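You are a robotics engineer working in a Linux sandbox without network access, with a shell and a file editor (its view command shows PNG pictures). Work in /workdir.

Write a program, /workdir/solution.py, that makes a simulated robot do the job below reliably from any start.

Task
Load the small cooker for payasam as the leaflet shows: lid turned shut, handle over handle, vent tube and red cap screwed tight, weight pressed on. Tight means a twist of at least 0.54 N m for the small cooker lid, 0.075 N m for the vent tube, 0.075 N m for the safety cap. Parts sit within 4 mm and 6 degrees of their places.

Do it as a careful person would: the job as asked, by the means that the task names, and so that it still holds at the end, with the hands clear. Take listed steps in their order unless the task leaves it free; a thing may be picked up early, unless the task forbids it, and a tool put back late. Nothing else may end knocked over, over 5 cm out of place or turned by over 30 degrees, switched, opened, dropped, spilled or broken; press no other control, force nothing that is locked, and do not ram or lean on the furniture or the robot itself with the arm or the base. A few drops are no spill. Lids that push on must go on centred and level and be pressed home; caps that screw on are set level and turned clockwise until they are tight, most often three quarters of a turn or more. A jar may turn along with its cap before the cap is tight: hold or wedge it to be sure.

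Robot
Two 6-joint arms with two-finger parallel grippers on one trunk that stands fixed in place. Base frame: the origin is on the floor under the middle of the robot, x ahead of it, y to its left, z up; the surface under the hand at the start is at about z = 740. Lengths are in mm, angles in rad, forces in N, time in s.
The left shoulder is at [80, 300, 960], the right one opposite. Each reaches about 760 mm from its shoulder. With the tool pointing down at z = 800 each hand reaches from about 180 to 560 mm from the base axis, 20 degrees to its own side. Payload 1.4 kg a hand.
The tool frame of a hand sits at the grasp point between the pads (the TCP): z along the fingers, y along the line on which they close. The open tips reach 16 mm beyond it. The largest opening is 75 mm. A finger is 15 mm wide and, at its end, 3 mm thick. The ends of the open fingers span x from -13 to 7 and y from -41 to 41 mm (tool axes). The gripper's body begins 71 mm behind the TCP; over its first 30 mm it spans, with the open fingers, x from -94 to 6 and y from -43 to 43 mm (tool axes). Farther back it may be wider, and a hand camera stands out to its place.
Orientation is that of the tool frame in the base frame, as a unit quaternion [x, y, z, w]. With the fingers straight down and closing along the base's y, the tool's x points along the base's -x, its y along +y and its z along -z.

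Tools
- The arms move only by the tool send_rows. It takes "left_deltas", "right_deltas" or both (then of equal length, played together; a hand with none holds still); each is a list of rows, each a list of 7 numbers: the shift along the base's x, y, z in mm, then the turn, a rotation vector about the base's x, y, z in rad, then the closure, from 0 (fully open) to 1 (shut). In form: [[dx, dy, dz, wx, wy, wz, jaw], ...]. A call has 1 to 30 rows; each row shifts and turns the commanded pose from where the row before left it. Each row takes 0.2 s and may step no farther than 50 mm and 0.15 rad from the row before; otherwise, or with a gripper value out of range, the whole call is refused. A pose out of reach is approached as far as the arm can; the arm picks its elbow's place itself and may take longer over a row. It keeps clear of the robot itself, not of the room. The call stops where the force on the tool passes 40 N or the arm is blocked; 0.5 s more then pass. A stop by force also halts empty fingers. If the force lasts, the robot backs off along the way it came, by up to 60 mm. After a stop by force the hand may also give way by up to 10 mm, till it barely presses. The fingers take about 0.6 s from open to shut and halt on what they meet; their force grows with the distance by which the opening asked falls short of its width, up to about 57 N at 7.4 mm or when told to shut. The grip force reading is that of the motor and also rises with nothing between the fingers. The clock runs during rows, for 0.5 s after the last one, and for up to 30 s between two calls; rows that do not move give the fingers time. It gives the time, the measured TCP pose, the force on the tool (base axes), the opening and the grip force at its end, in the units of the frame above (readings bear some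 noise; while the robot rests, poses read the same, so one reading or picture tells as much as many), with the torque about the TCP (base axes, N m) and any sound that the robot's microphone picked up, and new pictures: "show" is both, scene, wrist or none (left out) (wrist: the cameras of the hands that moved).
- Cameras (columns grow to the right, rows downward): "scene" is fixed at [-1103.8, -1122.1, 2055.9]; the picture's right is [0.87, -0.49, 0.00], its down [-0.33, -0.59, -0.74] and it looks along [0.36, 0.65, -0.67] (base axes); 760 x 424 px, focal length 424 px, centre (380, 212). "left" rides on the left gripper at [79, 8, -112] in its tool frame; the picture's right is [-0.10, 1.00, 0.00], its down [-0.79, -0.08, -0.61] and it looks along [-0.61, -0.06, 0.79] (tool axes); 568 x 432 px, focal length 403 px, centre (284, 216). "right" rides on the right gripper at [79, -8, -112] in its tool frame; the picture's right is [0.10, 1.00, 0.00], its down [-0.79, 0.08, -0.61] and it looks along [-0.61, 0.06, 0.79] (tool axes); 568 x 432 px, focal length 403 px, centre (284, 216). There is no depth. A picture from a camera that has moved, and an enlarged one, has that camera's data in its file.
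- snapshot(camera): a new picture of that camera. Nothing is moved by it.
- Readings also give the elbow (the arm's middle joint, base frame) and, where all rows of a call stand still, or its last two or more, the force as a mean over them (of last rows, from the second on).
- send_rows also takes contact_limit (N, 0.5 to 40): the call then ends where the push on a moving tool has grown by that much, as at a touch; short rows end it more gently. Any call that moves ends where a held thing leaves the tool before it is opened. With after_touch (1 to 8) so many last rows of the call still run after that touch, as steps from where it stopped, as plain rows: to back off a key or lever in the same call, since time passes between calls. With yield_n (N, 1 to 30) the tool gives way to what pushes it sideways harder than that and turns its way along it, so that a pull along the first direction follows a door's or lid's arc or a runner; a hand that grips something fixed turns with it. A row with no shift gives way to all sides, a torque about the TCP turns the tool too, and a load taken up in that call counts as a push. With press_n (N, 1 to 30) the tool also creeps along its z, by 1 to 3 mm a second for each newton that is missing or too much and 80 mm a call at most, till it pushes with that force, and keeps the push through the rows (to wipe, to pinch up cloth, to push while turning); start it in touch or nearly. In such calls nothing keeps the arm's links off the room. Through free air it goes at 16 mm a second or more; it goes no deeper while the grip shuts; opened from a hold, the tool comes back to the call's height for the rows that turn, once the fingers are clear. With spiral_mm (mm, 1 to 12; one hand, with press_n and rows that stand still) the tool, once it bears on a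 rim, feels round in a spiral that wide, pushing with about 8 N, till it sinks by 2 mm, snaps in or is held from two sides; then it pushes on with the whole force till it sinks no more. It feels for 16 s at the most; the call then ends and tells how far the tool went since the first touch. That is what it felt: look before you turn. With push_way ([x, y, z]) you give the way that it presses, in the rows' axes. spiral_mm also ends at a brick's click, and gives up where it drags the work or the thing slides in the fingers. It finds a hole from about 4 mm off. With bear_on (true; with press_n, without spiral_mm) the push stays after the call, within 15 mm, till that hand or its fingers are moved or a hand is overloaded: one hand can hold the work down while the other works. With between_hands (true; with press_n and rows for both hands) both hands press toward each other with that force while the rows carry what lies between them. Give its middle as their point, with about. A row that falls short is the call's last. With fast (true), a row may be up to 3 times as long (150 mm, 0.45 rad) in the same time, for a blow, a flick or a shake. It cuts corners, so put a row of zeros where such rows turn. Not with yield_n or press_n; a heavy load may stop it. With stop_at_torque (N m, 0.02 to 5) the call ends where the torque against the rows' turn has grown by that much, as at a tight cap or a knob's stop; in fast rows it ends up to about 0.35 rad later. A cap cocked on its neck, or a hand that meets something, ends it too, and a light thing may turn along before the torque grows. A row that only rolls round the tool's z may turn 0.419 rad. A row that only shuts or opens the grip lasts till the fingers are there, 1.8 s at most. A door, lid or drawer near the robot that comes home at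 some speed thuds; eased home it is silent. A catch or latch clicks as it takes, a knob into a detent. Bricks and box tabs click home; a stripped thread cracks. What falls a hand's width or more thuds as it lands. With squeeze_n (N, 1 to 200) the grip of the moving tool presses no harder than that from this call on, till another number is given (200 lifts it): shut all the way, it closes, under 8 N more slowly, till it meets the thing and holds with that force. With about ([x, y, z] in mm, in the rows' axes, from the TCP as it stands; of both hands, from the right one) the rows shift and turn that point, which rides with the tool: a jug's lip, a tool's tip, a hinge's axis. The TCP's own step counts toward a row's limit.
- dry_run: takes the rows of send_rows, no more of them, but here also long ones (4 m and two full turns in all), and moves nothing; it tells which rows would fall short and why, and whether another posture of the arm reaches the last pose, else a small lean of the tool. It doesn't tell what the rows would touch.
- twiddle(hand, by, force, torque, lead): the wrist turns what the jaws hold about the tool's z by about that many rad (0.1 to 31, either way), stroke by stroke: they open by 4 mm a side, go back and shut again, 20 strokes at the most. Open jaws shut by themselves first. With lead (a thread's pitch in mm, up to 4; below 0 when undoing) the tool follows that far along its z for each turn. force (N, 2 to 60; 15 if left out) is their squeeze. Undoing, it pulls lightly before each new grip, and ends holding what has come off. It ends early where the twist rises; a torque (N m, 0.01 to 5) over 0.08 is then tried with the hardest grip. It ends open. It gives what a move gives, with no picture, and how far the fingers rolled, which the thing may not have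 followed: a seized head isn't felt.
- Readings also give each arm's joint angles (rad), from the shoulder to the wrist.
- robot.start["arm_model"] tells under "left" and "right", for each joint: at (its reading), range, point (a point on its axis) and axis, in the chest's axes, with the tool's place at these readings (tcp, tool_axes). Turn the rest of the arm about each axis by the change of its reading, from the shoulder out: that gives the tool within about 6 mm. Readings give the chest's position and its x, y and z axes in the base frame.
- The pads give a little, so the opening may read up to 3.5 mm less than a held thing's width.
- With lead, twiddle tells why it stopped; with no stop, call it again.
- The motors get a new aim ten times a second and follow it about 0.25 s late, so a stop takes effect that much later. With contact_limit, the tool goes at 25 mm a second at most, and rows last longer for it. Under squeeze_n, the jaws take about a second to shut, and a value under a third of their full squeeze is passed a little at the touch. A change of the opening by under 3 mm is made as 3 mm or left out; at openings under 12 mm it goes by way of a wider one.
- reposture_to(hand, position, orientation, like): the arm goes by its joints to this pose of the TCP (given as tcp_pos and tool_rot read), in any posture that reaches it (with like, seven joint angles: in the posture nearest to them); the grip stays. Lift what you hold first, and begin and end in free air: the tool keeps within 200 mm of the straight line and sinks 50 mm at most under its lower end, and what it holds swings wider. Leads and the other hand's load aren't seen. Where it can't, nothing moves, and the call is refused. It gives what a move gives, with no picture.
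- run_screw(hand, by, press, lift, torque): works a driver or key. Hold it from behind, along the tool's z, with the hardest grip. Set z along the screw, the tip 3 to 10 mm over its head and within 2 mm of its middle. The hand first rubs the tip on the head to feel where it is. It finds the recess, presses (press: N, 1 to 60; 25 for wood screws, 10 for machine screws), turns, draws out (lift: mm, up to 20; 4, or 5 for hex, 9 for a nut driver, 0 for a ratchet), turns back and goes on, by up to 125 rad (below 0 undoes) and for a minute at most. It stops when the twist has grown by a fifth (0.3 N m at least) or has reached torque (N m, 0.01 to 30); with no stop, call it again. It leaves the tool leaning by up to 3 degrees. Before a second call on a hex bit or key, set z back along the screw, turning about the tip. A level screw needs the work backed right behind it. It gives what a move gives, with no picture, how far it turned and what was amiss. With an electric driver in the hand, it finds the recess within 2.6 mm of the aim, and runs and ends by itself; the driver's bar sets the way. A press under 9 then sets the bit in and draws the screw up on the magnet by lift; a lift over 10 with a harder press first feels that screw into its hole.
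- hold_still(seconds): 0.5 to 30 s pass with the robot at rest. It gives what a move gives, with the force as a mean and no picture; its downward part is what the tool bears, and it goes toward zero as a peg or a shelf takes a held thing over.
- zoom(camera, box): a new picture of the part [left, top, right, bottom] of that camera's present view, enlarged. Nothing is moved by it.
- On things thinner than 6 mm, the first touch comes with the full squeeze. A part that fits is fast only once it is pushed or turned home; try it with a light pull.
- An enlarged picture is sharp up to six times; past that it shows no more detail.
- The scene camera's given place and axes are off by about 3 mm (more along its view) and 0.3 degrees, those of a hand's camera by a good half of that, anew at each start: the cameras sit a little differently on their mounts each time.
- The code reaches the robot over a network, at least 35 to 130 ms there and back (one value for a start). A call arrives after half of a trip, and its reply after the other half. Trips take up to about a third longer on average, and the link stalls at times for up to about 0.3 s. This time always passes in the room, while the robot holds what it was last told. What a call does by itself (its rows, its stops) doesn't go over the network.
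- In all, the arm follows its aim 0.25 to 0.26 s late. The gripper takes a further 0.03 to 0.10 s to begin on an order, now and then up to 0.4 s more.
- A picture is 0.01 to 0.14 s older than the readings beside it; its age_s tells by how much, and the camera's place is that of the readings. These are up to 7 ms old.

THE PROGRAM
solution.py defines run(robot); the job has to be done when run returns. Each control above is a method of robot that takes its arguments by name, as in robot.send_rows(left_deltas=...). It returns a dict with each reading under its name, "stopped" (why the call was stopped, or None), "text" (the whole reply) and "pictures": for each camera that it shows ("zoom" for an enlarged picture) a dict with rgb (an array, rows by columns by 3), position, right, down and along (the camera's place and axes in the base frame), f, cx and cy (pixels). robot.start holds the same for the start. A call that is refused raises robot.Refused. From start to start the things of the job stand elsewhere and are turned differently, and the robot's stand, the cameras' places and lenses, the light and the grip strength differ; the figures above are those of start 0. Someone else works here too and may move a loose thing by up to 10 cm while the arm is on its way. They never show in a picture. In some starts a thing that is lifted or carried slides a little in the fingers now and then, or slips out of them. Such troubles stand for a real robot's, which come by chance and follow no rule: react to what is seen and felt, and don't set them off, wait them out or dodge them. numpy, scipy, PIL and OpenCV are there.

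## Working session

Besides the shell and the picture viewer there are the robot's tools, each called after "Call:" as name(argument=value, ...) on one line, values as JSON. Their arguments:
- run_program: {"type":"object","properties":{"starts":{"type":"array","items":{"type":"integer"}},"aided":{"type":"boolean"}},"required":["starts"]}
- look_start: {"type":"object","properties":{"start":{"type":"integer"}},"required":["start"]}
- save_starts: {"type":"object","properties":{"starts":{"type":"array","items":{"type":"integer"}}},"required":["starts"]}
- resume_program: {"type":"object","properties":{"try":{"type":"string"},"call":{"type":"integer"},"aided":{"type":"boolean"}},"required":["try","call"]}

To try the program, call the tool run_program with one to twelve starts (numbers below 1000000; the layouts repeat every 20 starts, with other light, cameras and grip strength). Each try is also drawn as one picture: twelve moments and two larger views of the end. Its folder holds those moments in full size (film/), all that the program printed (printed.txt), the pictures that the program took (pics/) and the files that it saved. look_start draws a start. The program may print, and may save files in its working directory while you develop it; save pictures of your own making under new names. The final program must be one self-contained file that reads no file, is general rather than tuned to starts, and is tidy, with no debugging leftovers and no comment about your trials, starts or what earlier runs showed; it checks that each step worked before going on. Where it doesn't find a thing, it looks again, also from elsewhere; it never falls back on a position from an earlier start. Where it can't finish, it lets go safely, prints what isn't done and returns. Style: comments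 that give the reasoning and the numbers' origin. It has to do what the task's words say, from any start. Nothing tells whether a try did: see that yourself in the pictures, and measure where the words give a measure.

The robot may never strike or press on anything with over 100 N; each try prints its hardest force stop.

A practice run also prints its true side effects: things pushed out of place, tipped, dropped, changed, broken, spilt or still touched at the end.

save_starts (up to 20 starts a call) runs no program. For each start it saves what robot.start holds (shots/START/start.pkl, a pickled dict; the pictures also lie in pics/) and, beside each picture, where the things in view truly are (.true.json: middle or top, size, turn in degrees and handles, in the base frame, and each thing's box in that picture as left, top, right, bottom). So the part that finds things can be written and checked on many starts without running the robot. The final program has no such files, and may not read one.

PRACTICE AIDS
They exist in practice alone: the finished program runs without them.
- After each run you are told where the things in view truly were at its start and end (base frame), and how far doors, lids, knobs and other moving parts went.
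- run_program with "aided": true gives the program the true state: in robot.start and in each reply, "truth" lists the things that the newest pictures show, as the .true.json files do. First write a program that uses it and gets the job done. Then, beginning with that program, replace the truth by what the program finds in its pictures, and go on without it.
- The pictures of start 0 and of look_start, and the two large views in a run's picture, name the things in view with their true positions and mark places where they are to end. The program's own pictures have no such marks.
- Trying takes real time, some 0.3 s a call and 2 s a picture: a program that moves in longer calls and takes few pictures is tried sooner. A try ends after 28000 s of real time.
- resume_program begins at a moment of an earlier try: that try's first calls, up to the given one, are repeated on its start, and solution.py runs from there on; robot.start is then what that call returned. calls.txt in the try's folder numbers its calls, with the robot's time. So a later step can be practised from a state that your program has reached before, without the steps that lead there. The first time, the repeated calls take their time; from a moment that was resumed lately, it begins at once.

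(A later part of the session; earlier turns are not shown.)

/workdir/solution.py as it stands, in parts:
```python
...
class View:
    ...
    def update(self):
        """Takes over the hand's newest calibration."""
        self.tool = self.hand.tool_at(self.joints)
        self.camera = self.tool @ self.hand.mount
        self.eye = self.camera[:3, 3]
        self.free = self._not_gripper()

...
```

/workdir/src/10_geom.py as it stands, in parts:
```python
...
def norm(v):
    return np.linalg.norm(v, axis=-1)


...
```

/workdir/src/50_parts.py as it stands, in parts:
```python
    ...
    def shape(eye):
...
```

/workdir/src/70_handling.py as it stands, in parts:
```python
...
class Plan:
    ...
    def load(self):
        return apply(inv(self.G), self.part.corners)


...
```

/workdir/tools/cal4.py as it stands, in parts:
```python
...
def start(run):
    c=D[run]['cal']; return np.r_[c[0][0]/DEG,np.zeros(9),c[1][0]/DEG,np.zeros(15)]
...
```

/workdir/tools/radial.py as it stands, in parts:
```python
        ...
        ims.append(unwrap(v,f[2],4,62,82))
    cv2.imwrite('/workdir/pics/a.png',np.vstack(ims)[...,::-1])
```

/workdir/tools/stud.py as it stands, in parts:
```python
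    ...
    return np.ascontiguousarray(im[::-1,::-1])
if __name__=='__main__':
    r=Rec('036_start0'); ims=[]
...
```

Call:
run_program(starts=[201,202,203,204,205,207,208,209])

```text
start 201: the program ran to its end; ended at 1586 s after 771 calls; force stops 0; side effects: none; picture: runs/063_start201/film.png
truly, at the start (base frame, mm): small cooker middle [495.0, -180.0, 801.0], turned -180.0 degrees; cooker grid middle [583.0, 10.0, 753.0], turned 86.0 degrees; dal pan middle [434.0, -368.0, 762.0], turned 92.0 degrees; jaggery pan middle [583.0, -362.0, 762.0], turned 92.0 degrees; pan cover middle [441.0, 6.0, 758.0], turned -5.0 degrees; rubber gasket middle [517.0, -605.0, 749.0], turned 92.0 degrees; small cooker lid middle [518.0, 212.0, 769.0], turned -94.0 degrees; vent tube middle [639.0, -457.0, 754.0], turned -116.0 degrees; safety cap middle [424.0, -448.0, 751.0], turned -3.0 degrees; whistle weight middle [402.0, -534.0, 756.0], turned 28.0 degrees; green tray middle [513.0, 156.0, 746.0], turned -94.0 degrees; green tray middle [513.0, -505.0, 746.0], turned -88.0 degrees
truly, at the end (base frame, mm): small cooker middle [332.0, -111.0, 801.0], turned 137.0 degrees; small cooker lid middle [328.0, -107.0, 877.0], turned 138.0 degrees; vent tube middle [364.0, -140.0, 909.0], turned -140.0 degrees; safety cap middle [402.0, -175.0, 901.0], turned 128.0 degrees; whistle weight middle [364.0, -140.0, 929.0], turned -114.0 degrees; green tray middle [513.0, -505.0, 746.0], turned -88.0 degrees; green tray middle [513.0, 156.0, 746.0], turned -94.0 degrees
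Done.

start 202: the program ran to its end; ended at 1352 s after 645 calls; force stops 0; side effects: none; picture: runs/063_start202/film.png
truly, at the start (base frame, mm): small cooker middle [445.0, -130.0, 801.0], turned 180.0 degrees; cooker grid middle [549.0, 55.0, 753.0], turned 91.0 degrees; dal pan middle [360.0, -315.0, 762.0], turned 90.0 degrees; jaggery pan middle [497.0, -302.0, 762.0], turned 90.0 degrees; pan cover middle [374.0, 56.0, 758.0], turned -30.0 degrees; rubber gasket middle [467.0, -560.0, 749.0], turned 90.0 degrees; small cooker lid middle [437.0, 308.0, 769.0], turned 144.0 degrees; vent tube middle [616.0, -338.0, 750.0], turned -80.0 degrees; safety cap middle [346.0, -500.0, 751.0], turned 104.0 degrees; whistle weight middle [373.0, -424.0, 756.0], turned -143.0 degrees; green tray middle [467.0, 194.0, 746.0], turned -89.0 degrees; green tray middle [435.0, -455.0, 746.0], turned -90.0 degrees
truly, at the end (base frame, mm): small cooker middle [324.0, -79.0, 801.0], turned 133.0 degrees; small cooker lid middle [320.0, -75.0, 877.0], turned 133.0 degrees; vent tube middle [353.0, -110.0, 909.0], turned -14.0 degrees; whistle weight middle [353.0, -110.0, 929.0], turned 11.0 degrees; green tray middle [435.0, -455.0, 746.0], turned -90.0 degrees; green tray middle [467.0, 194.0, 746.0], turned -89.0 degrees
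Trouble: the fingers met something beside the vent tube.
Done.

start 203: the program ran to its end; ended at 1388 s after 675 calls; force stops 0; side effects: none; picture: runs/063_start203/film.png
truly, at the start (base frame, mm): small cooker middle [445.0, -80.0, 801.0], turned -180.0 degrees; cooker grid middle [535.0, 119.0, 753.0], turned 87.0 degrees; dal pan middle [358.0, -262.0, 762.0], turned 90.0 degrees; jaggery pan middle [508.0, -261.0, 762.0], turned 90.0 degrees; pan cover middle [376.0, 129.0, 757.0], turned 87.0 degrees; rubber gasket middle [435.0, -501.0, 749.0], turned 90.0 degrees; small cooker lid middle [467.0, 321.0, 769.0], turned -93.0 degrees; vent tube middle [561.0, -349.0, 754.0], turned 112.0 degrees; safety cap middle [485.0, -382.0, 751.0], turned 134.0 degrees; whistle weight middle [389.0, -383.0, 756.0], turned -176.0 degrees; green tray middle [434.0, -401.0, 746.0], turned -90.0 degrees; green tray middle [464.0, 264.0, 746.0], turned -93.0 degrees
truly, at the end (base frame, mm): small cooker middle [310.0, -47.0, 801.0], turned 141.0 degrees; small cooker lid middle [306.0, -43.0, 877.0], turned 141.0 degrees; vent tube middle [344.0, -73.0, 909.0], turned -165.0 degrees; safety cap middle [384.0, -106.0, 901.0], turned -90.0 degrees; whistle weight middle [344.0, -73.0, 929.0], turned 169.0 degrees; green tray middle [434.0, -401.0, 746.0], turned -90.0 degrees; green tray middle [464.0, 264.0, 746.0], turned -93.0 degrees
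Trouble: the cooker is not where it was.
Trouble: the lid is not where it was.
Done.

start 204: the program ran to its end; ended at 1245 s after 622 calls; force stops 0; side effects: none; picture: runs/063_start204/film.png
truly, at the start (base frame, mm): small cooker middle [483.0, -162.0, 801.0], turned 180.0 degrees; cooker grid middle [550.0, 33.0, 753.0], turned 92.0 degrees; dal pan middle [410.0, -365.0, 762.0], turned 90.0 degrees; jaggery pan middle [560.0, -365.0, 762.0], turned 90.0 degrees; pan cover middle [390.0, 29.0, 757.0], turned 92.0 degrees; rubber gasket middle [485.0, -605.0, 749.0], turned 90.0 degrees; small cooker lid middle [464.0, 228.0, 769.0], turned -88.0 degrees; vent tube middle [718.0, -436.0, 750.0], turned 152.0 degrees; safety cap middle [353.0, -445.0, 751.0], turned -99.0 degrees; whistle weight middle [421.0, -466.0, 756.0], turned -176.0 degrees; green tray middle [466.0, 171.0, 746.0], turned -88.0 degrees; green tray middle [485.0, -505.0, 746.0], turned -90.0 degrees
truly, at the end (base frame, mm): small cooker middle [392.0, -84.0, 801.0], turned 94.0 degrees; small cooker lid middle [391.0, -79.0, 877.0], turned 94.0 degrees; vent tube middle [395.0, -127.0, 909.0], turned -21.0 degrees; safety cap middle [399.0, -179.0, 901.0], turned 2.0 degrees; whistle weight middle [395.0, -127.0, 929.0], turned -146.0 degrees; green tray middle [485.0, -505.0, 746.0], turned -90.0 degrees; green tray middle [466.0, 171.0, 746.0], turned -88.0 degrees
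Done.

start 205: the program ran to its end; ended at 1300 s after 631 calls; force stops 0; side effects: none; picture: runs/063_start205/film.png
truly, at the start (base frame, mm): small cooker middle [475.0, -120.0, 801.0], turned 0.0 degrees; cooker grid middle [510.0, 59.0, 753.0], turned 88.0 degrees; dal pan middle [364.0, -331.0, 762.0], turned -1.0 degrees; jaggery pan middle [502.0, -315.0, 762.0], turned 91.0 degrees; pan cover middle [350.0, 66.0, 757.0], turned 88.0 degrees; rubber gasket middle [429.0, -556.0, 749.0], turned 91.0 degrees; small cooker lid middle [446.0, 304.0, 769.0], turned 145.0 degrees; vent tube middle [616.0, -420.0, 750.0], turned -162.0 degrees; safety cap middle [319.0, -492.0, 751.0], turned -170.0 degrees; whistle weight middle [467.0, -426.0, 756.0], turned -108.0 degrees; green tray middle [436.0, 203.0, 746.0], turned -92.0 degrees; green tray middle [428.0, -456.0, 746.0], turned -89.0 degrees
truly, at the end (base frame, mm): small cooker middle [315.0, -43.0, 801.0], turned 116.0 degrees; small cooker lid middle [312.0, -39.0, 877.0], turned 117.0 degrees; vent tube middle [334.0, -82.0, 909.0], turned 14.0 degrees; safety cap middle [357.0, -128.0, 901.0], turned -32.0 degrees; whistle weight middle [334.0, -82.0, 929.0], turned -65.0 degrees; green tray middle [428.0, -456.0, 746.0], turned -89.0 degrees; green tray middle [436.0, 203.0, 746.0], turned -92.0 degrees
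Trouble: the grid is not where it was.
Done.

start 207: the program ran to its end; ended at 1457 s after 696 calls; force stops 0; side effects: none; picture: runs/063_start207/film.png
truly, at the start (base frame, mm): small cooker middle [497.0, -123.0, 801.0], turned -174.0 degrees; cooker grid middle [574.0, 73.0, 753.0], turned 85.0 degrees; dal pan middle [410.0, -315.0, 762.0], turned 90.0 degrees; jaggery pan middle [560.0, -315.0, 762.0], turned 90.0 degrees; pan cover middle [414.0, 87.0, 757.0], turned 85.0 degrees; rubber gasket middle [544.0, -556.0, 749.0], turned -2.0 degrees; small cooker lid middle [511.0, 277.0, 769.0], turned -95.0 degrees; vent tube middle [607.0, -403.0, 754.0], turned -72.0 degrees; safety cap middle [515.0, -439.0, 751.0], turned 170.0 degrees; whistle weight middle [392.0, -513.0, 756.0], turned -59.0 degrees; green tray middle [485.0, -455.0, 746.0], turned -90.0 degrees; green tray middle [506.0, 220.0, 746.0], turned -95.0 degrees
truly, at the end (base frame, mm): small cooker middle [354.0, -20.0, 801.0], turned 113.0 degrees; small cooker lid middle [352.0, -16.0, 877.0], turned 113.0 degrees; vent tube middle [371.0, -60.0, 909.0], turned -33.0 degrees; safety cap middle [391.0, -108.0, 901.0], turned -122.0 degrees; whistle weight middle [371.0, -60.0, 929.0], turned -150.0 degrees; green tray middle [485.0, -455.0, 746.0], turned -90.0 degrees; green tray middle [506.0, 220.0, 746.0], turned -95.0 degrees
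Trouble: the lid is not where it was.
Done.

start 208: the program ran to its end; ended at 1512 s after 709 calls; force stops 0; side effects: none; picture: runs/063_start208/film.png
truly, at the start (base frame, mm): small cooker middle [505.0, -131.0, 801.0], turned 179.0 degrees; cooker grid middle [592.0, 79.0, 753.0], turned 95.0 degrees; dal pan middle [441.0, -322.0, 762.0], turned -96.0 degrees; jaggery pan middle [577.0, -302.0, 762.0], turned 2.0 degrees; pan cover middle [433.0, 66.0, 757.0], turned 95.0 degrees; rubber gasket middle [485.0, -555.0, 749.0], turned 90.0 degrees; small cooker lid middle [497.0, 269.0, 769.0], turned -85.0 degrees; vent tube middle [655.0, -491.0, 750.0], turned -23.0 degrees; safety cap middle [372.0, -535.0, 751.0], turned 83.0 degrees; whistle weight middle [310.0, -331.0, 752.0], turned -99.0 degrees; green tray middle [485.0, -455.0, 746.0], turned -90.0 degrees; green tray middle [502.0, 212.0, 746.0], turned -85.0 degrees
truly, at the end (base frame, mm): small cooker middle [366.0, -49.0, 801.0], turned 108.0 degrees; small cooker lid middle [365.0, -44.0, 877.0], turned 109.0 degrees; vent tube middle [380.0, -90.0, 909.0], turned -60.0 degrees; safety cap middle [396.0, -139.0, 901.0], turned -152.0 degrees; whistle weight middle [380.0, -90.0, 929.0], turned -124.0 degrees; green tray middle [486.0, -455.0, 746.0], turned -90.0 degrees; green tray middle [502.0, 212.0, 746.0], turned -85.0 degrees
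Trouble: the lid is not where it was.
Done.

start 209: the program ran to its end; ended at 1294 s after 634 calls; force stops 0; side effects: none; picture: runs/063_start209/film.png
truly, at the start (base frame, mm): small cooker middle [429.0, -182.0, 801.0], turned -178.0 degrees; cooker grid middle [522.0, 12.0, 753.0], turned 86.0 degrees; dal pan middle [360.0, -365.0, 762.0], turned 90.0 degrees; jaggery pan middle [510.0, -365.0, 762.0], turned 90.0 degrees; pan cover middle [362.0, 24.0, 757.0], turned 86.0 degrees; rubber gasket middle [435.0, -605.0, 749.0], turned 90.0 degrees; small cooker lid middle [456.0, 215.0, 769.0], turned -94.0 degrees; vent tube middle [647.0, -436.0, 750.0], turned 164.0 degrees; safety cap middle [272.0, -440.0, 747.0], turned 39.0 degrees; whistle weight middle [392.0, -481.0, 756.0], turned -43.0 degrees; green tray middle [435.0, -505.0, 746.0], turned -90.0 degrees; green tray middle [452.0, 158.0, 746.0], turned -94.0 degrees
truly, at the end (base frame, mm): small cooker middle [318.0, -105.0, 801.0], turned 127.0 degrees; small cooker lid middle [315.0, -101.0, 877.0], turned 128.0 degrees; vent tube middle [344.0, -139.0, 909.0], turned 163.0 degrees; whistle weight middle [344.0, -139.0, 929.0], turned -35.0 degrees; green tray middle [435.0, -505.0, 746.0], turned -90.0 degrees; green tray middle [452.0, 158.0, 746.0], turned -94.0 degrees
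Trouble: the lid is not where it was.
Done.
```

```bash
cd /workdir && cmp solution.py runs/063_start209/solution.py && echo same && ls runs/063_start209/pics | head -20 && ls runs/063_start209/pics | wc -l && cat runs/063_start209/pics/$(ls runs/063_start209/pics | grep json | sed -n 40p) && head -30 runs/063_start209/calls.txt
```

```text
same
000_left.json
000_left.png
000_right.json
000_right.png
000_scene.json
000_scene.png
006_left.json
006_left.png
009_left.json
009_left.png
011_left.json
011_left.png
014_left.json
014_left.png
018_left.json
018_left.png
020_left.json
020_left.png
023_left.json
023_left.png
320
{"position": [225.4, -448.6, 880.0], "right": [-0.0154, 0.9991, -0.0389], "down": [0.45, 0.0417, 0.892], "along": [0.8929, -0.0038, -0.4503], "f": 402.7, "cx": 284.0, "cy": 216.0, "age_s": 0.025}1 4.6 s send_rows
2 6.1 s send_rows
3 6.9 s send_rows
4 8.7 s send_rows
5 9.4 s send_rows
6 15.2 s send_rows
7 15.9 s send_rows
8 18.7 s send_rows
9 19.4 s send_rows
10 22.3 s send_rows
11 23.1 s send_rows
12 29.6 s send_rows
13 31.2 s send_rows
14 31.9 s send_rows
15 34.3 s send_rows
16 35.0 s send_rows
17 38.4 s send_rows
18 39.2 s send_rows
19 44.1 s send_rows
20 44.9 s send_rows
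21 47.6 s send_rows
22 48.4 s send_rows
23 50.2 s send_rows
24 50.9 s send_rows
25 54.1 s send_rows
26 54.8 s send_rows
27 58.0 s send_rows
28 58.7 s send_rows
29 64.3 s send_rows
30 65.1 s send_rows
```

```bash
cd /workdir && cat tools/audit.py; cat tools/cp.py; cat mk.sh; du -sh runs; df -h /workdir | tail -1
```

```text
# last true place of each part against the cooker at that moment (aided runs)
import sys; sys.path.insert(0,'/workdir/tools')
from offl import *
for run in sys.argv[1:]:
    st,log,ex=pickle.load(open(f'/workdir/runs/{run}/log.pkl','rb')); cur={}; last={}; tray={}
    for i,(n,kw,r) in enumerate([(0,0,st)]+log):
        ts={t['name']:t for t in r.get('truth') or []}; cur.update(ts)
        for t in r.get('truth') or []:
            if t['name']=='green tray': tray.setdefault(t['centre'][1]>-100,[]).append((i,np.array(t['centre'])))
        ref='small cooker' if 'small cooker' in ts else 'small cooker lid' if 'small cooker lid' in ts and ts['small cooker lid']['centre'][2]>870 else None
        if ref:
            C=tpose(ts[ref])
            for k,nm in TN.items():
                if nm in ts and k!='cooker':
                    t=ts[nm]; p=tpose(t)[:3,3]-C[:3,3]
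                    if k=='red cap': p=p+52*heading(ts[ref]['yaw']*DEG)
                    last[k]=f"{k.split()[0][:4]}{norm(p[:2]):.1f}/{t['centre'][2]:.0f}"+(f"t{t['tilt']}" if t['tilt'] else '')+(f"y{wrap((t['yaw']-ts[ref]['yaw'])*DEG)/DEG:.0f}" if k=='lid' else '')
    moved=[f"tray{norm(v[-1][1]-v[0][1]):.0f}@{next(i for i,c in v if norm(c-v[0][1])>4)}" for v in tray.values() if norm(v[-1][1]-v[0][1])>4]
    tw=[l.split()[6] for l in open(f'/workdir/runs/{run}/log.txt') if ' twist ' in l and ' 40 M' in l]
    print(run[4:].replace('start',''),*[last.get(k,k+'?') for k in list(TN)[1:]],*moved)
# cp.py RUN NAME -> exp/state.py ; prints the call to resume from (relative to that run's own start)
import sys,pickle
st,log,ex=pickle.load(open(f'/workdir/runs/{sys.argv[1]}/log.pkl','rb'))
n,s=ex['cp'][sys.argv[2]]; open('/workdir/exp/state.py','w').write('STATE='+repr(s)+'\n'); print(n)
#!/bin/bash
cd /workdir; cat src/*.py exp/logger.py exp/trace.py "$@" > solution.py; python3 -m py_compile solution.py
18G	runs
/dev/vda        252G   20G   62G  24% /
```

```bash
cd /workdir && cat > tools/inner.py <<'EOF'
# inner.py RUN x y -> pics/a.png : the steep looks at the cooker (pot near x, y), cropped
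import sys,glob,json,os,cv2,numpy as np
def crops(run,x,y):
    out=[]
    for f in sorted(glob.glob(f'/workdir/runs/{run}/pics/*.json'),key=lambda f:int(os.path.basename(f).split('_')[0])):
        if 'scene' in f or 'zoom' in f: continue
        j=json.load(open(f)); p=np.array(j['position']); d=np.array([x,y,862.])-p
        R=np.array([j['right'],j['down'],j['along']]); l=R@d
        if l[2]<190 or l[2]>360 or np.hypot(*d[:2])>0.5*-d[2]: continue
        u,v=j['f']*l[:2]/l[2]+[j['cx'],j['cy']]
        if 110<u<460 and 40<v<250: out.append((int(os.path.basename(f).split('_')[0]),f[:-4]+'png',u,v,j['f']/l[2]))
    return out
if __name__=='__main__':
    ims=[]
    for n,f,u,v,s in crops(sys.argv[1],*map(float,sys.argv[2:4])):
        im=cv2.resize(cv2.imread(f)[:340],(284,170)); cv2.putText(im,str(n),(5,20),0,0.6,(0,255,255),2); ims.append(im)
    while len(ims)%5: ims.append(ims[0]*0)
    cv2.imwrite('/workdir/pics/a.png',np.vstack([np.hstack(ims[k:k+5]) for k in range(0,len(ims),5)]))
EOF
python3 tools/inner.py 063_start209 345 -135
```

```text
(no output)
```

View /workdir/pics/a.png

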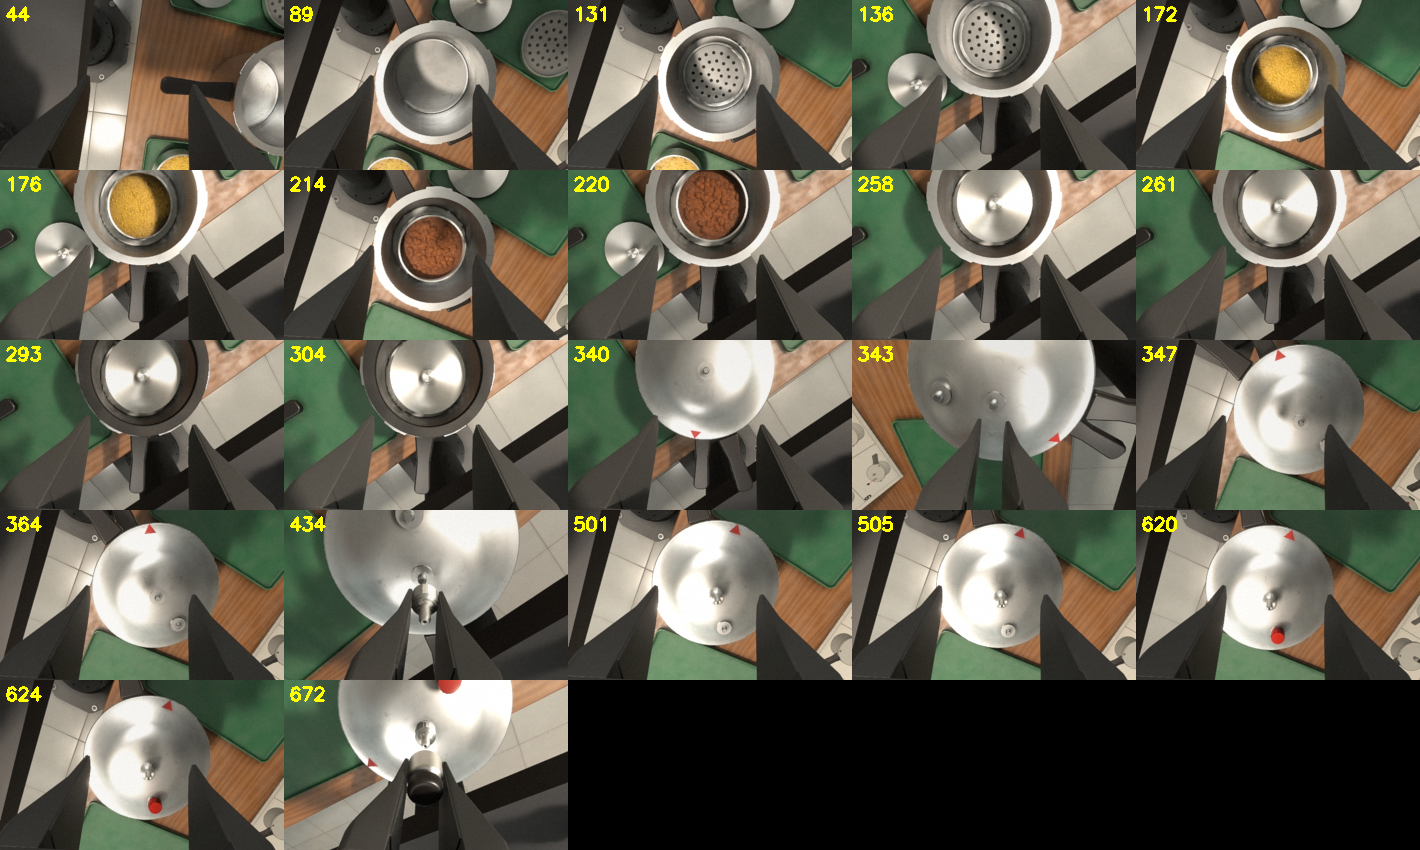

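```bash
cd /workdir && cat > tools/stages.py <<'EOF'
# stages.py RUN:x:y ... -> pics/a.png : per try the last look at grid, dal, jaggery, gasket, cap, and the last zoom
import sys,glob,os,cv2,numpy as np
sys.path.insert(0,'/workdir/tools')
from inner import crops
S=190
def cut(c):
    n,f,u,v,s=c; im=cv2.imread(f); h=125*s
    M=np.array([[S/2/h,0,S/2-u*S/2/h],[0,S/2/h,S/2-v*S/2/h]]); return cv2.warpAffine(im,M,(S,S),flags=cv2.INTER_AREA)
rows=[]
for a in sys.argv[1:]:
    run,x,y=a.split(':'); cs=crops(run,float(x),float(y)); ims=[cut(c) for c in cs]; kinds=[]
    for im in ims:
        b,g,r=[k.astype(float)+1 for k in cv2.split(im[35:-35,35:-35])]
        food=(b<0.55*r); yel=(food&(g-b>0.6*(r-b))).mean(); bro=(food&(g-b<0.48*(r-b))&(g-b>0.15*(r-b))).mean()
        B,G,R=[k.astype(float)+1 for k in cv2.split(im)]; red=((G<0.45*R)&(np.abs(G-B)<0.12*R)&(R>70)).sum()
        kinds.append('y' if yel>0.1 else 'b' if bro>0.13 and 'y' in kinds else 'r' if red>12 and 'b' in kinds else '-')
    k=''.join(kinds); y0=k.index('y'); b0=k.index('b'); r0=k.index('r',b0)
    pick=[y0-1,k.rindex('y',0,b0),k.rindex('b',0,r0),r0-1,len(k)-2]
    z=sorted(glob.glob(f'/workdir/runs/{run}/pics/*zoom*.png'),key=lambda f:int(os.path.basename(f).split('_')[0]))
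    zi=[cv2.imread(f) for f in z[-14:]]
    def redness(im):
        B,G,R=[q.astype(float)+1 for q in cv2.split(im)]; h,w=B.shape; return ((G<0.45*R)&(R>70))[h//4:-h//4,w//3:-w//3].mean()
    caps=[im for im in zi if redness(im)>0.2]
    row=[ims[i] for i in pick]+[cv2.resize(im[::-1,::-1][:,68:500] if im.shape[1]==568 else im[::-1,::-1],(S,S)) for im in ((caps or zi)[-1],zi[-1])]
    for im,i in zip(row,pick): cv2.putText(im,str(cs[i][0]),(3,S-6),0,0.5,(0,255,255),1)
    cv2.putText(row[0],run[-3:],(3,20),0,0.7,(0,255,255),2); rows.append(np.hstack(row)); print(run,k)
cv2.imwrite('/workdir/pics/a.png',np.vstack(rows))
EOF
python3 tools/stages.py 062_start200:348:-141 062_start206:341:-162 063_start201:364:-140 063_start202:353:-110 063_start203:344:-73 && cp pics/a.png pics/s1.png && python3 tools/stages.py 063_start204:395:-127 063_start205:334:-82 063_start207:371:-60 063_start208:380:-90 063_start209:344:-139 && cp pics/a.png pics/s2.png
```

```text
062_start200 ----yybyyyybbb-----rr-rrrr-
062_start206 --------yybb----rrr-rrrrr
063_start201 -----yyybb----rrr-rrrrrrrrrr
063_start202 ----yybb-----rrr-rrrrr
063_start203 -----yybb----rrrTraceback (most recent call last):
  File "/workdir/tools/stages.py", line 17, in <module>
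    k=''.join(kinds); y0=k.index('y'); b0=k.index('b'); r0=k.index('r',b0)
                                          ~~~~~~~^^^^^
ValueError: substring not found
```

View /workdir/pics/s1.png

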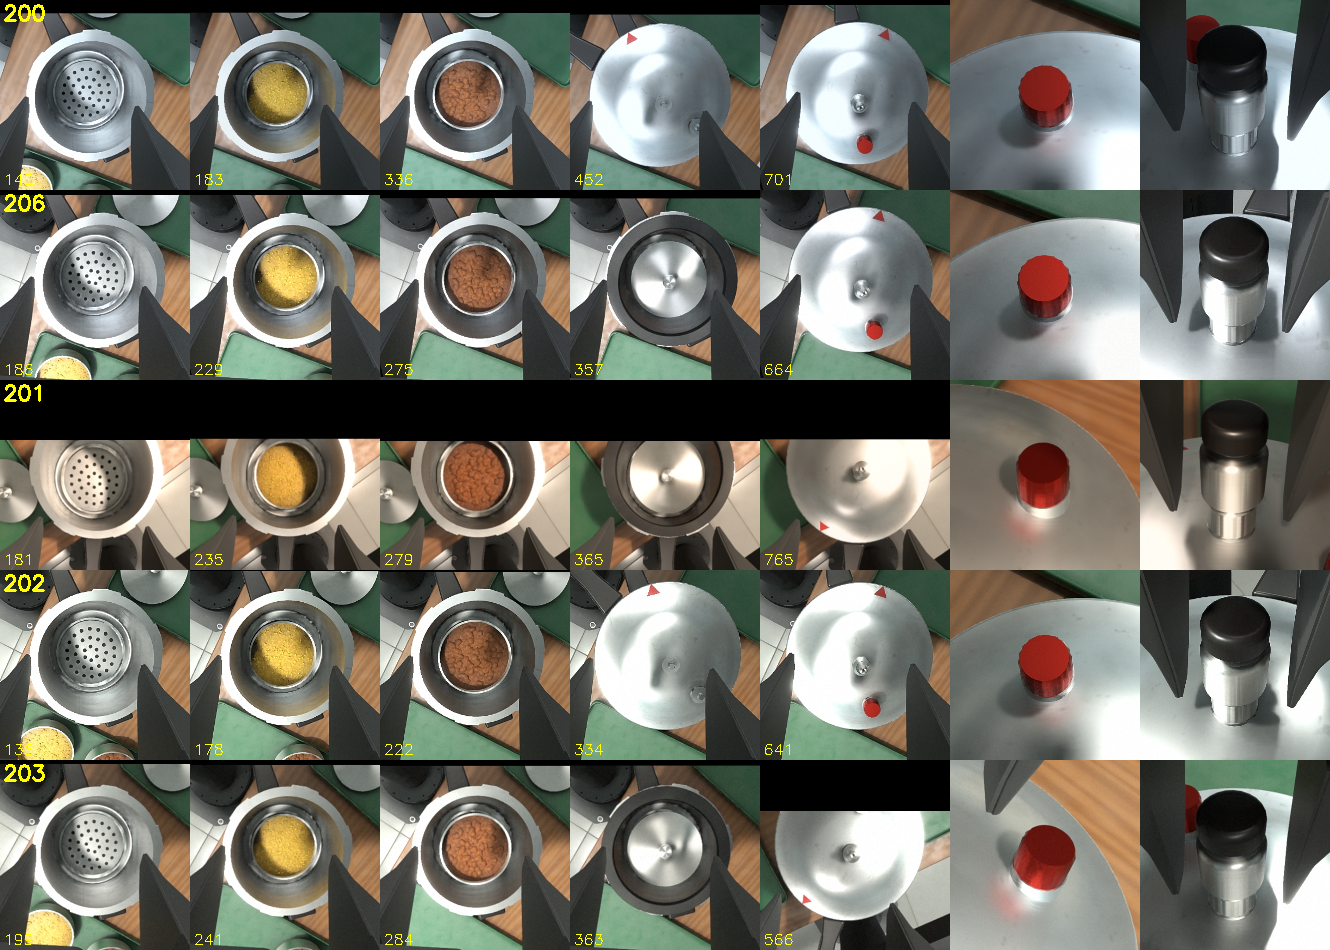

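View /workdir/pics/s2.png

```text
The path /workdir/pics/s2.png does not exist. Please provide a valid path.
```

```bash
cd /workdir && cat > tools/stages.py <<'EOF'
# stages.py RUN ... -> pics/a.png : per try the last steep look at grid, dal, jaggery, gasket, and the last zooms of cap and weight
import sys,glob,os,json,cv2,numpy as np
S=200
num=lambda f:int(os.path.basename(f).split('_')[0])
def looks(run):
    out=[]
    for f in sorted(glob.glob(f'/workdir/runs/{run}/pics/*.json'),key=num):
        if 'scene' in f or 'zoom' in f or num(f)<66: continue
        j=json.load(open(f)); p=np.array(j['position']); R=np.array([j['right'],j['down'],j['along']]); s=R.T@np.array([0,-0.23,1.]); s/=np.linalg.norm(s)
        t=(862-p[2])/s[2]; q=p+t*s
        if 255<t<345 and s[2]<-0.88 and 230<q[0]<420 and -190<q[1]<40: out.append((num(f),cv2.imread(f[:-4]+'png')[:310,100:468]))
    return out
def ch(im): return [k.astype(float)+1 for k in cv2.split(im)]
rows=[]
for run in sys.argv[1:]:
    cs=looks(run); k=''
    for n,im in cs:
        b,g,r=ch(im[20:220,110:-110]); food=(b<0.55*r); yel=(food&(g-b>0.6*(r-b))).mean(); bro=(food&(g-b<0.48*(r-b))&(g-b>0.15*(r-b))).mean()
        B,G,R=ch(im); red=((G<0.6*R)&(np.abs(G-B)<0.1*R)&(R>70)); red=cv2.erode(red.astype(np.uint8),np.ones((4,4))).sum()
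        k+='y' if yel>0.1 else 'r' if red>8 and bro<0.13 and 'b' in k else 'b' if bro>0.13 and 'y' in k else '-'
    print(run,k)
    try:
        y0=k.index('y'); b0=k.index('b'); r0=k.index('r',b0); pick=[y0-1,k.rindex('y',0,r0),k.rindex('b',0,r0),r0-1]
    except ValueError: print('  stages not told apart'); continue
    zi=[cv2.imread(f) for f in sorted(glob.glob(f'/workdir/runs/{run}/pics/*zoom*.png'),key=num)[-16:]]
    def redness(im):
        B,G,R=ch(im); h,w=B.shape; return ((G<0.45*R)&(R>70))[h//4:-h//4,w//3:-w//3].mean()
    caps=[im for im in zi if redness(im)>0.2]
    row=[cv2.resize(cs[i][1],(237,S),interpolation=cv2.INTER_AREA) for i in pick]+[cv2.resize(im[::-1,::-1][:,68:500],(S,S),interpolation=cv2.INTER_AREA) for im in ((caps or zi)[-1],zi[-1])]
    for im,i in zip(row,pick): cv2.putText(im,str(cs[i][0]),(3,S-6),0,0.5,(0,255,255),1)
    cv2.putText(row[0],run[-3:],(3,20),0,0.7,(0,255,255),2); rows.append(np.hstack(row))
cv2.imwrite('/workdir/pics/a.png',np.vstack(rows))
EOF
python3 tools/stages.py 063_start204 063_start205 063_start207 063_start208 062_start200 063_start202
```

```text
063_start204 ---yybb----rrrrrrr
063_start205 ----yybb----rrrrrrr
063_start207 ----yyybb----
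  stages not told apart
063_start208 ---yyybyyybb----r
062_start200 ----yybyyyybbb----rrrrrrr
063_start202 ---yybb----rrrrrrrr
```

View /workdir/pics/a.png

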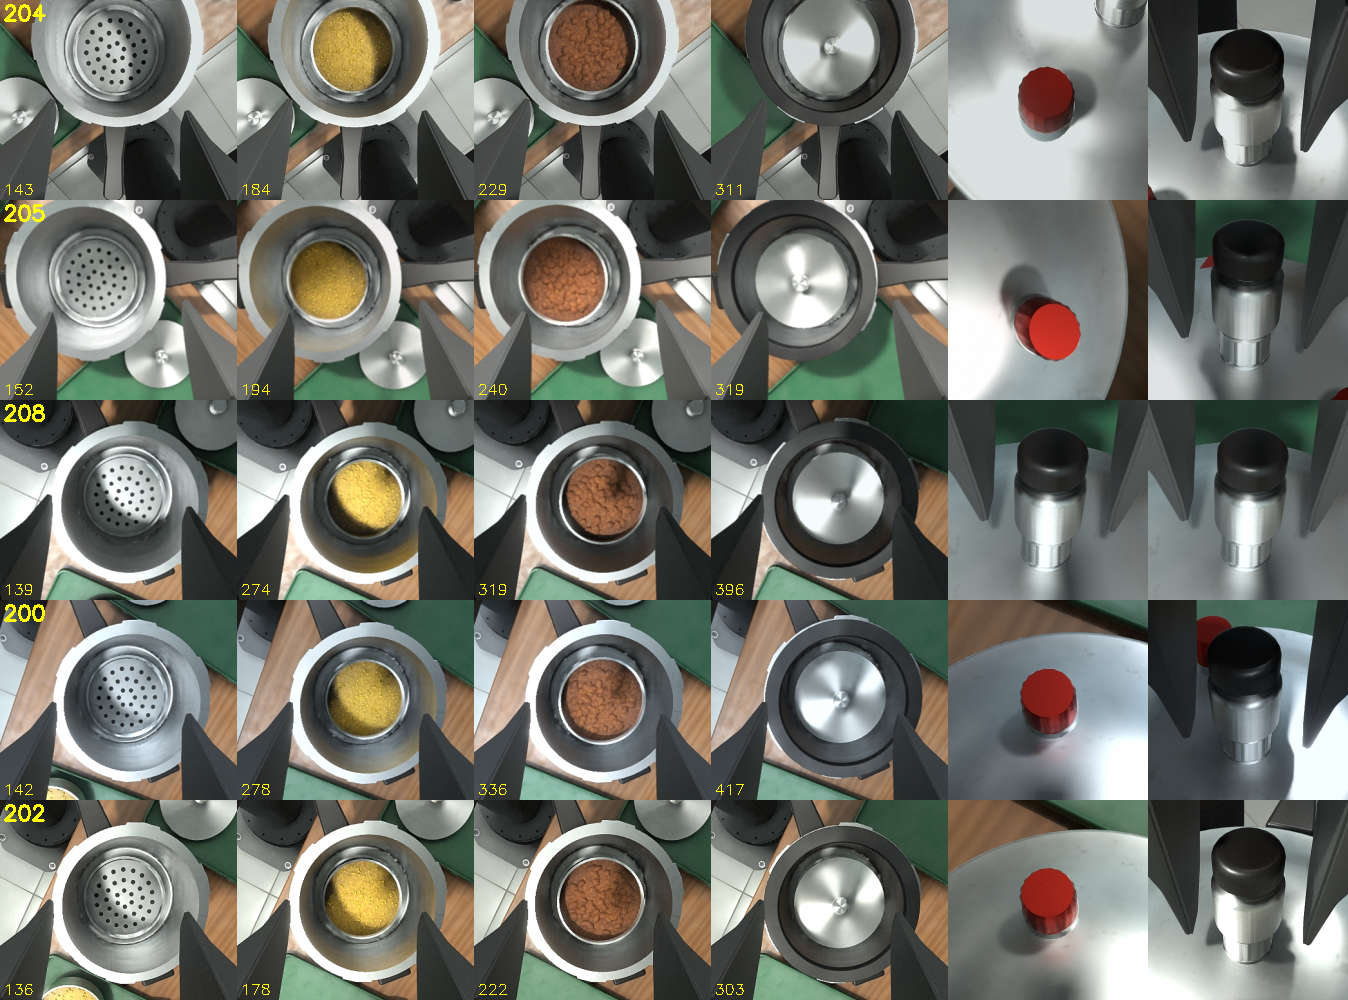

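```bash
cd /workdir && cp solution.py final_v1.py && python3 - <<'EOF'
import glob,os
for run in ['062_start200','063_start208']:
    z=[int(l.split()[0]) for l in open(f'runs/{run}/calls.txt') if 'zoom' in l]
    p=sorted(int(os.path.basename(f).split('_')[0]) for f in glob.glob(f'runs/{run}/pics/*zoom*.png'))
    print(run,len(z),len(p),list(zip(z,p))[:12])
EOF
grep -n "def tpose" -A8 tools/offl.py; grep -n "^TN" tools/*.py; head -c 600 exp/logger.py
```

```text
062_start200 43 43 [(43, 56), (47, 61), (52, 67), (56, 72), (442, 492), (446, 496), (450, 500), (454, 504), (471, 522), (475, 526), (479, 530), (489, 540)]
063_start208 42 42 [(42, 54), (46, 60), (51, 66), (427, 477), (431, 481), (435, 486), (439, 490), (456, 507), (460, 511), (464, 516), (480, 532), (484, 536)]
5:def tpose(t):
6-    c=np.array(t['centre'],float); y=t['yaw']*DEG
7-    if t['tilt']>45: return pose(Rz(y)@Ry(np.pi/2),c)@at(0,0,-t['size'][2]/2)
8-    return pose(Rz(y),c-{'small cooker':42.7,'small cooker lid':48}.get(t['name'],0)*heading(y)-UP*t['size'][2]/2)
9-def offjob(n):
10-    st=pickle.load(open(f'/workdir/shots/{n}/start.pkl','rb')); J=Job(FakeRobot(st)); t=J.table
11-    d={x['name']:x for x in LAYOUTS[n]}
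12-    for p in t.parts:
13-        if TN[p.name] in d: p.T=tpose(d[TN[p.name]])
tools/dims.py:3:TN={'cooker':'small cooker','grid':'cooker grid','dal pan':'dal pan','jaggery pan':'jaggery pan','pan cover':'pan cover','gasket':'rubber gasket','lid':'small cooker lid','vent tube':'vent tube','red cap':'safety cap','weight':'whistle weight'}
tools/offl.py:4:TN={'cooker':'small cooker','grid':'cooker grid','dal pan':'dal pan','jaggery pan':'jaggery pan','pan cover':'pan cover','gasket':'rubber gasket','lid':'small cooker lid','vent tube':'vent tube','red cap':'safety cap','weight':'whistle weight'}
tools/smallset.py:4:TN={'vent tube':'vent tube','red cap':'safety cap','weight':'whistle weight'}


import pickle, time as _time
class Logged:
    """dev only: records every call"""
    def __init__(s, robot):
        s._r=robot; s.start=robot.start; s.Refused=robot.Refused; s.log=[]; s.f=open('log.txt','w'); s.truth={}
        s.note_truth(robot.start)
    def note_truth(s,r):
        for t in r.get('truth') or []: s.truth[t['name']]=t
    def __getattr__(s,n):
        def call(**kw):
            r=getattr(s._r,n)(**kw); s.note_truth(r)
            s.log.append((n,kw,r))
            extra=[l for l in r['text'].split('\n') if not l.startswith(('left_','right_','chest','time','left joints',
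```

```bash
cd /workdir && cat > tools/callof.py <<'EOF'
# callof.py RUN pic... -> the calls that took those pictures (by aligning short calls with picture numbers)
import sys,glob,os,numpy as np
def mapping(run):
    L=[l.split() for l in open(f'/workdir/runs/{run}/calls.txt')]; t=np.array([0]+[float(l[1]) for l in L]); name=['']+[l[3] for l in L]
    P=sorted((int(os.path.basename(f).split('_')[0]),'zoom' in f) for f in glob.glob(f'/workdir/runs/{run}/pics/*.png') if not os.path.basename(f).startswith('000'))
    N=120; cost=np.zeros(N); back=[]
    for p,z in P:
        best=np.array([min(range(o+1),key=lambda k:cost[k]+0.05*(o-k)**2) for o in range(N)]); back.append(best)
        own=np.array([9 if not 0<p-o<len(t) or (name[p-o]=='zoom')!=z else 0 if z or 0.6<t[p-o]-t[p-o-1]<1.0 else 1 for o in range(N)])
        cost=cost[best]+0.05*(np.arange(N)-best)**2+own
    o=int(cost.argmin()); m={}
    for (p,z),b in zip(P[::-1],back[::-1]): m[p]=p-o; o=b[o]
    return m
if __name__=='__main__':
    m=mapping(sys.argv[1]); print(sys.argv[1],[(p,int(m[int(p)])) for p in sys.argv[2:]])
EOF
python3 tools/callof.py 062_start200 278 336 417; python3 tools/callof.py 063_start208 274 319 396
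cat > exp/peekstub.py <<'EOF'
import numpy as np
def run(robot):
    seen = {t["name"]: t for t in robot.start.get("truth") or []}
    for camera in ("left", "right"):
        seen.update({t["name"]: t for t in robot.snapshot(camera=camera).get("truth") or []})
    c = seen["small cooker"]; a = np.radians(c["yaw"])
    axis = np.array(c["centre"][:2]) - 42.7 * np.array([np.cos(a), np.sin(a)])
    print("; ".join(f"{n} off {np.linalg.norm(t['centre'][:2] - axis):.1f} z {t['centre'][2]} tilt {t['tilt']}" for n, t in seen.items()
                    if n in ("cooker grid", "dal pan", "jaggery pan", "pan cover", "rubber gasket")))
EOF
cp exp/peekstub.py solution.py
```

```text
062_start200 [('278', 240), ('336', 294), ('417', 371)]
063_start208 [('274', 235), ('319', 277), ('396', 349)]
```

Call:
resume_program(try="062_start200", call=371, aided=true)

```text
start 200: the program ran to its end; ended at 766 s after 2 calls; force stops 0; side effects: none; picture: runs/064_start200/film.png
truly, at the start (base frame, mm): small cooker middle [395.0, -180.0, 801.0], turned 180.0 degrees; cooker grid middle [454.0, 11.0, 753.0], turned 84.0 degrees; dal pan middle [310.0, -365.0, 762.0], turned 90.0 degrees; jaggery pan middle [460.0, -365.0, 762.0], turned 90.0 degrees; pan cover middle [295.0, 29.0, 757.0], turned 84.0 degrees; rubber gasket middle [439.0, -609.0, 749.0], turned -110.0 degrees; small cooker lid middle [397.0, 215.0, 769.0], turned -96.0 degrees; vent tube middle [561.0, -339.0, 750.0], turned 65.0 degrees; safety cap middle [418.0, -455.0, 751.0], turned -110.0 degrees; whistle weight middle [222.0, -461.0, 752.0], turned 89.0 degrees; green tray middle [390.0, 159.0, 746.0], turned -96.0 degrees; green tray middle [385.0, -505.0, 746.0], turned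 -90.0 degrees
truly, at the end (base frame, mm): small cooker middle [310.0, -120.0, 801.0], turned 140.0 degrees; pan cover middle [342.0, -147.0, 829.0], turned 83.0 degrees; rubber gasket middle [344.0, -148.0, 861.0], turned -50.0 degrees; small cooker lid middle [397.0, 215.0, 769.0], turned -96.0 degrees; vent tube middle [561.0, -339.0, 750.0], turned 65.0 degrees; safety cap middle [418.0, -455.0, 751.0], turned -110.0 degrees; whistle weight middle [222.0, -461.0, 752.0], turned 89.0 degrees; green tray middle [390.0, 159.0, 746.0], turned -96.0 degrees; cooker leaflet middle [702.0, -187.0, 873.0], turned -93.0 degrees; green tray middle [385.0, -505.0, 746.0], turned -90.0 degrees
cooker grid off 2.9 z 753.0 tilt 0; dal pan off 1.9 z 774.0 tilt 0; jaggery pan off 0.5 z 805.0 tilt 0; pan cover off 0.8 z 829.0 tilt 0; rubber gasket off 1.4 z 861.0 tilt 0
```

Call:
resume_program(try="063_start208", call=349, aided=true)

```text
start 208: the program ran to its end; ended at 748 s after 2 calls; force stops 0; side effects: none; picture: runs/065_start208/film.png
truly, at the start (base frame, mm): small cooker middle [505.0, -131.0, 801.0], turned 179.0 degrees; cooker grid middle [592.0, 79.0, 753.0], turned 95.0 degrees; dal pan middle [441.0, -322.0, 762.0], turned -96.0 degrees; jaggery pan middle [577.0, -302.0, 762.0], turned 2.0 degrees; pan cover middle [433.0, 66.0, 757.0], turned 95.0 degrees; rubber gasket middle [485.0, -555.0, 749.0], turned 90.0 degrees; small cooker lid middle [497.0, 269.0, 769.0], turned -85.0 degrees; vent tube middle [655.0, -491.0, 750.0], turned -23.0 degrees; safety cap middle [372.0, -535.0, 751.0], turned 83.0 degrees; whistle weight middle [310.0, -331.0, 752.0], turned -99.0 degrees; green tray middle [485.0, -455.0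, 746.0], turned -90.0 degrees; green tray middle [502.0, 212.0, 746.0], turned -85.0 degrees
truly, at the end (base frame, mm): small cooker middle [344.0, -73.0, 801.0], turned 140.0 degrees; cooker grid middle [378.0, -98.0, 753.0], turned 40.0 degrees; pan cover middle [376.0, -99.0, 829.0], turned 85.0 degrees; rubber gasket middle [376.0, -101.0, 861.0], turned -110.0 degrees; small cooker lid middle [497.0, 269.0, 769.0], turned -85.0 degrees; vent tube middle [655.0, -491.0, 750.0], turned -23.0 degrees; safety cap middle [373.0, -534.0, 751.0], turned 82.0 degrees; whistle weight middle [310.0, -331.0, 752.0], turned -99.0 degrees; green tray middle [502.0, 212.0, 746.0], turned -85.0 degrees
cooker grid off 2.8 z 753.0 tilt 0; dal pan off 1.5 z 774.0 tilt 0; jaggery pan off 2.5 z 805.0 tilt 0; pan cover off 1.6 z 829.0 tilt 0; rubber gasket off 0.9 z 861.0 tilt 0
```

```bash
cd /workdir && head -3 solution.py; cat src/*.py > solution.py && cmp solution.py final_v1.py && cmp solution.py runs/063_start209/solution.py && echo restored && python3 tools/inner.py 063_start207 370 -60
```

```text
import numpy as np
def run(robot):
    seen = {t["name"]: t for t in robot.start.get("truth") or []}
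restored
```

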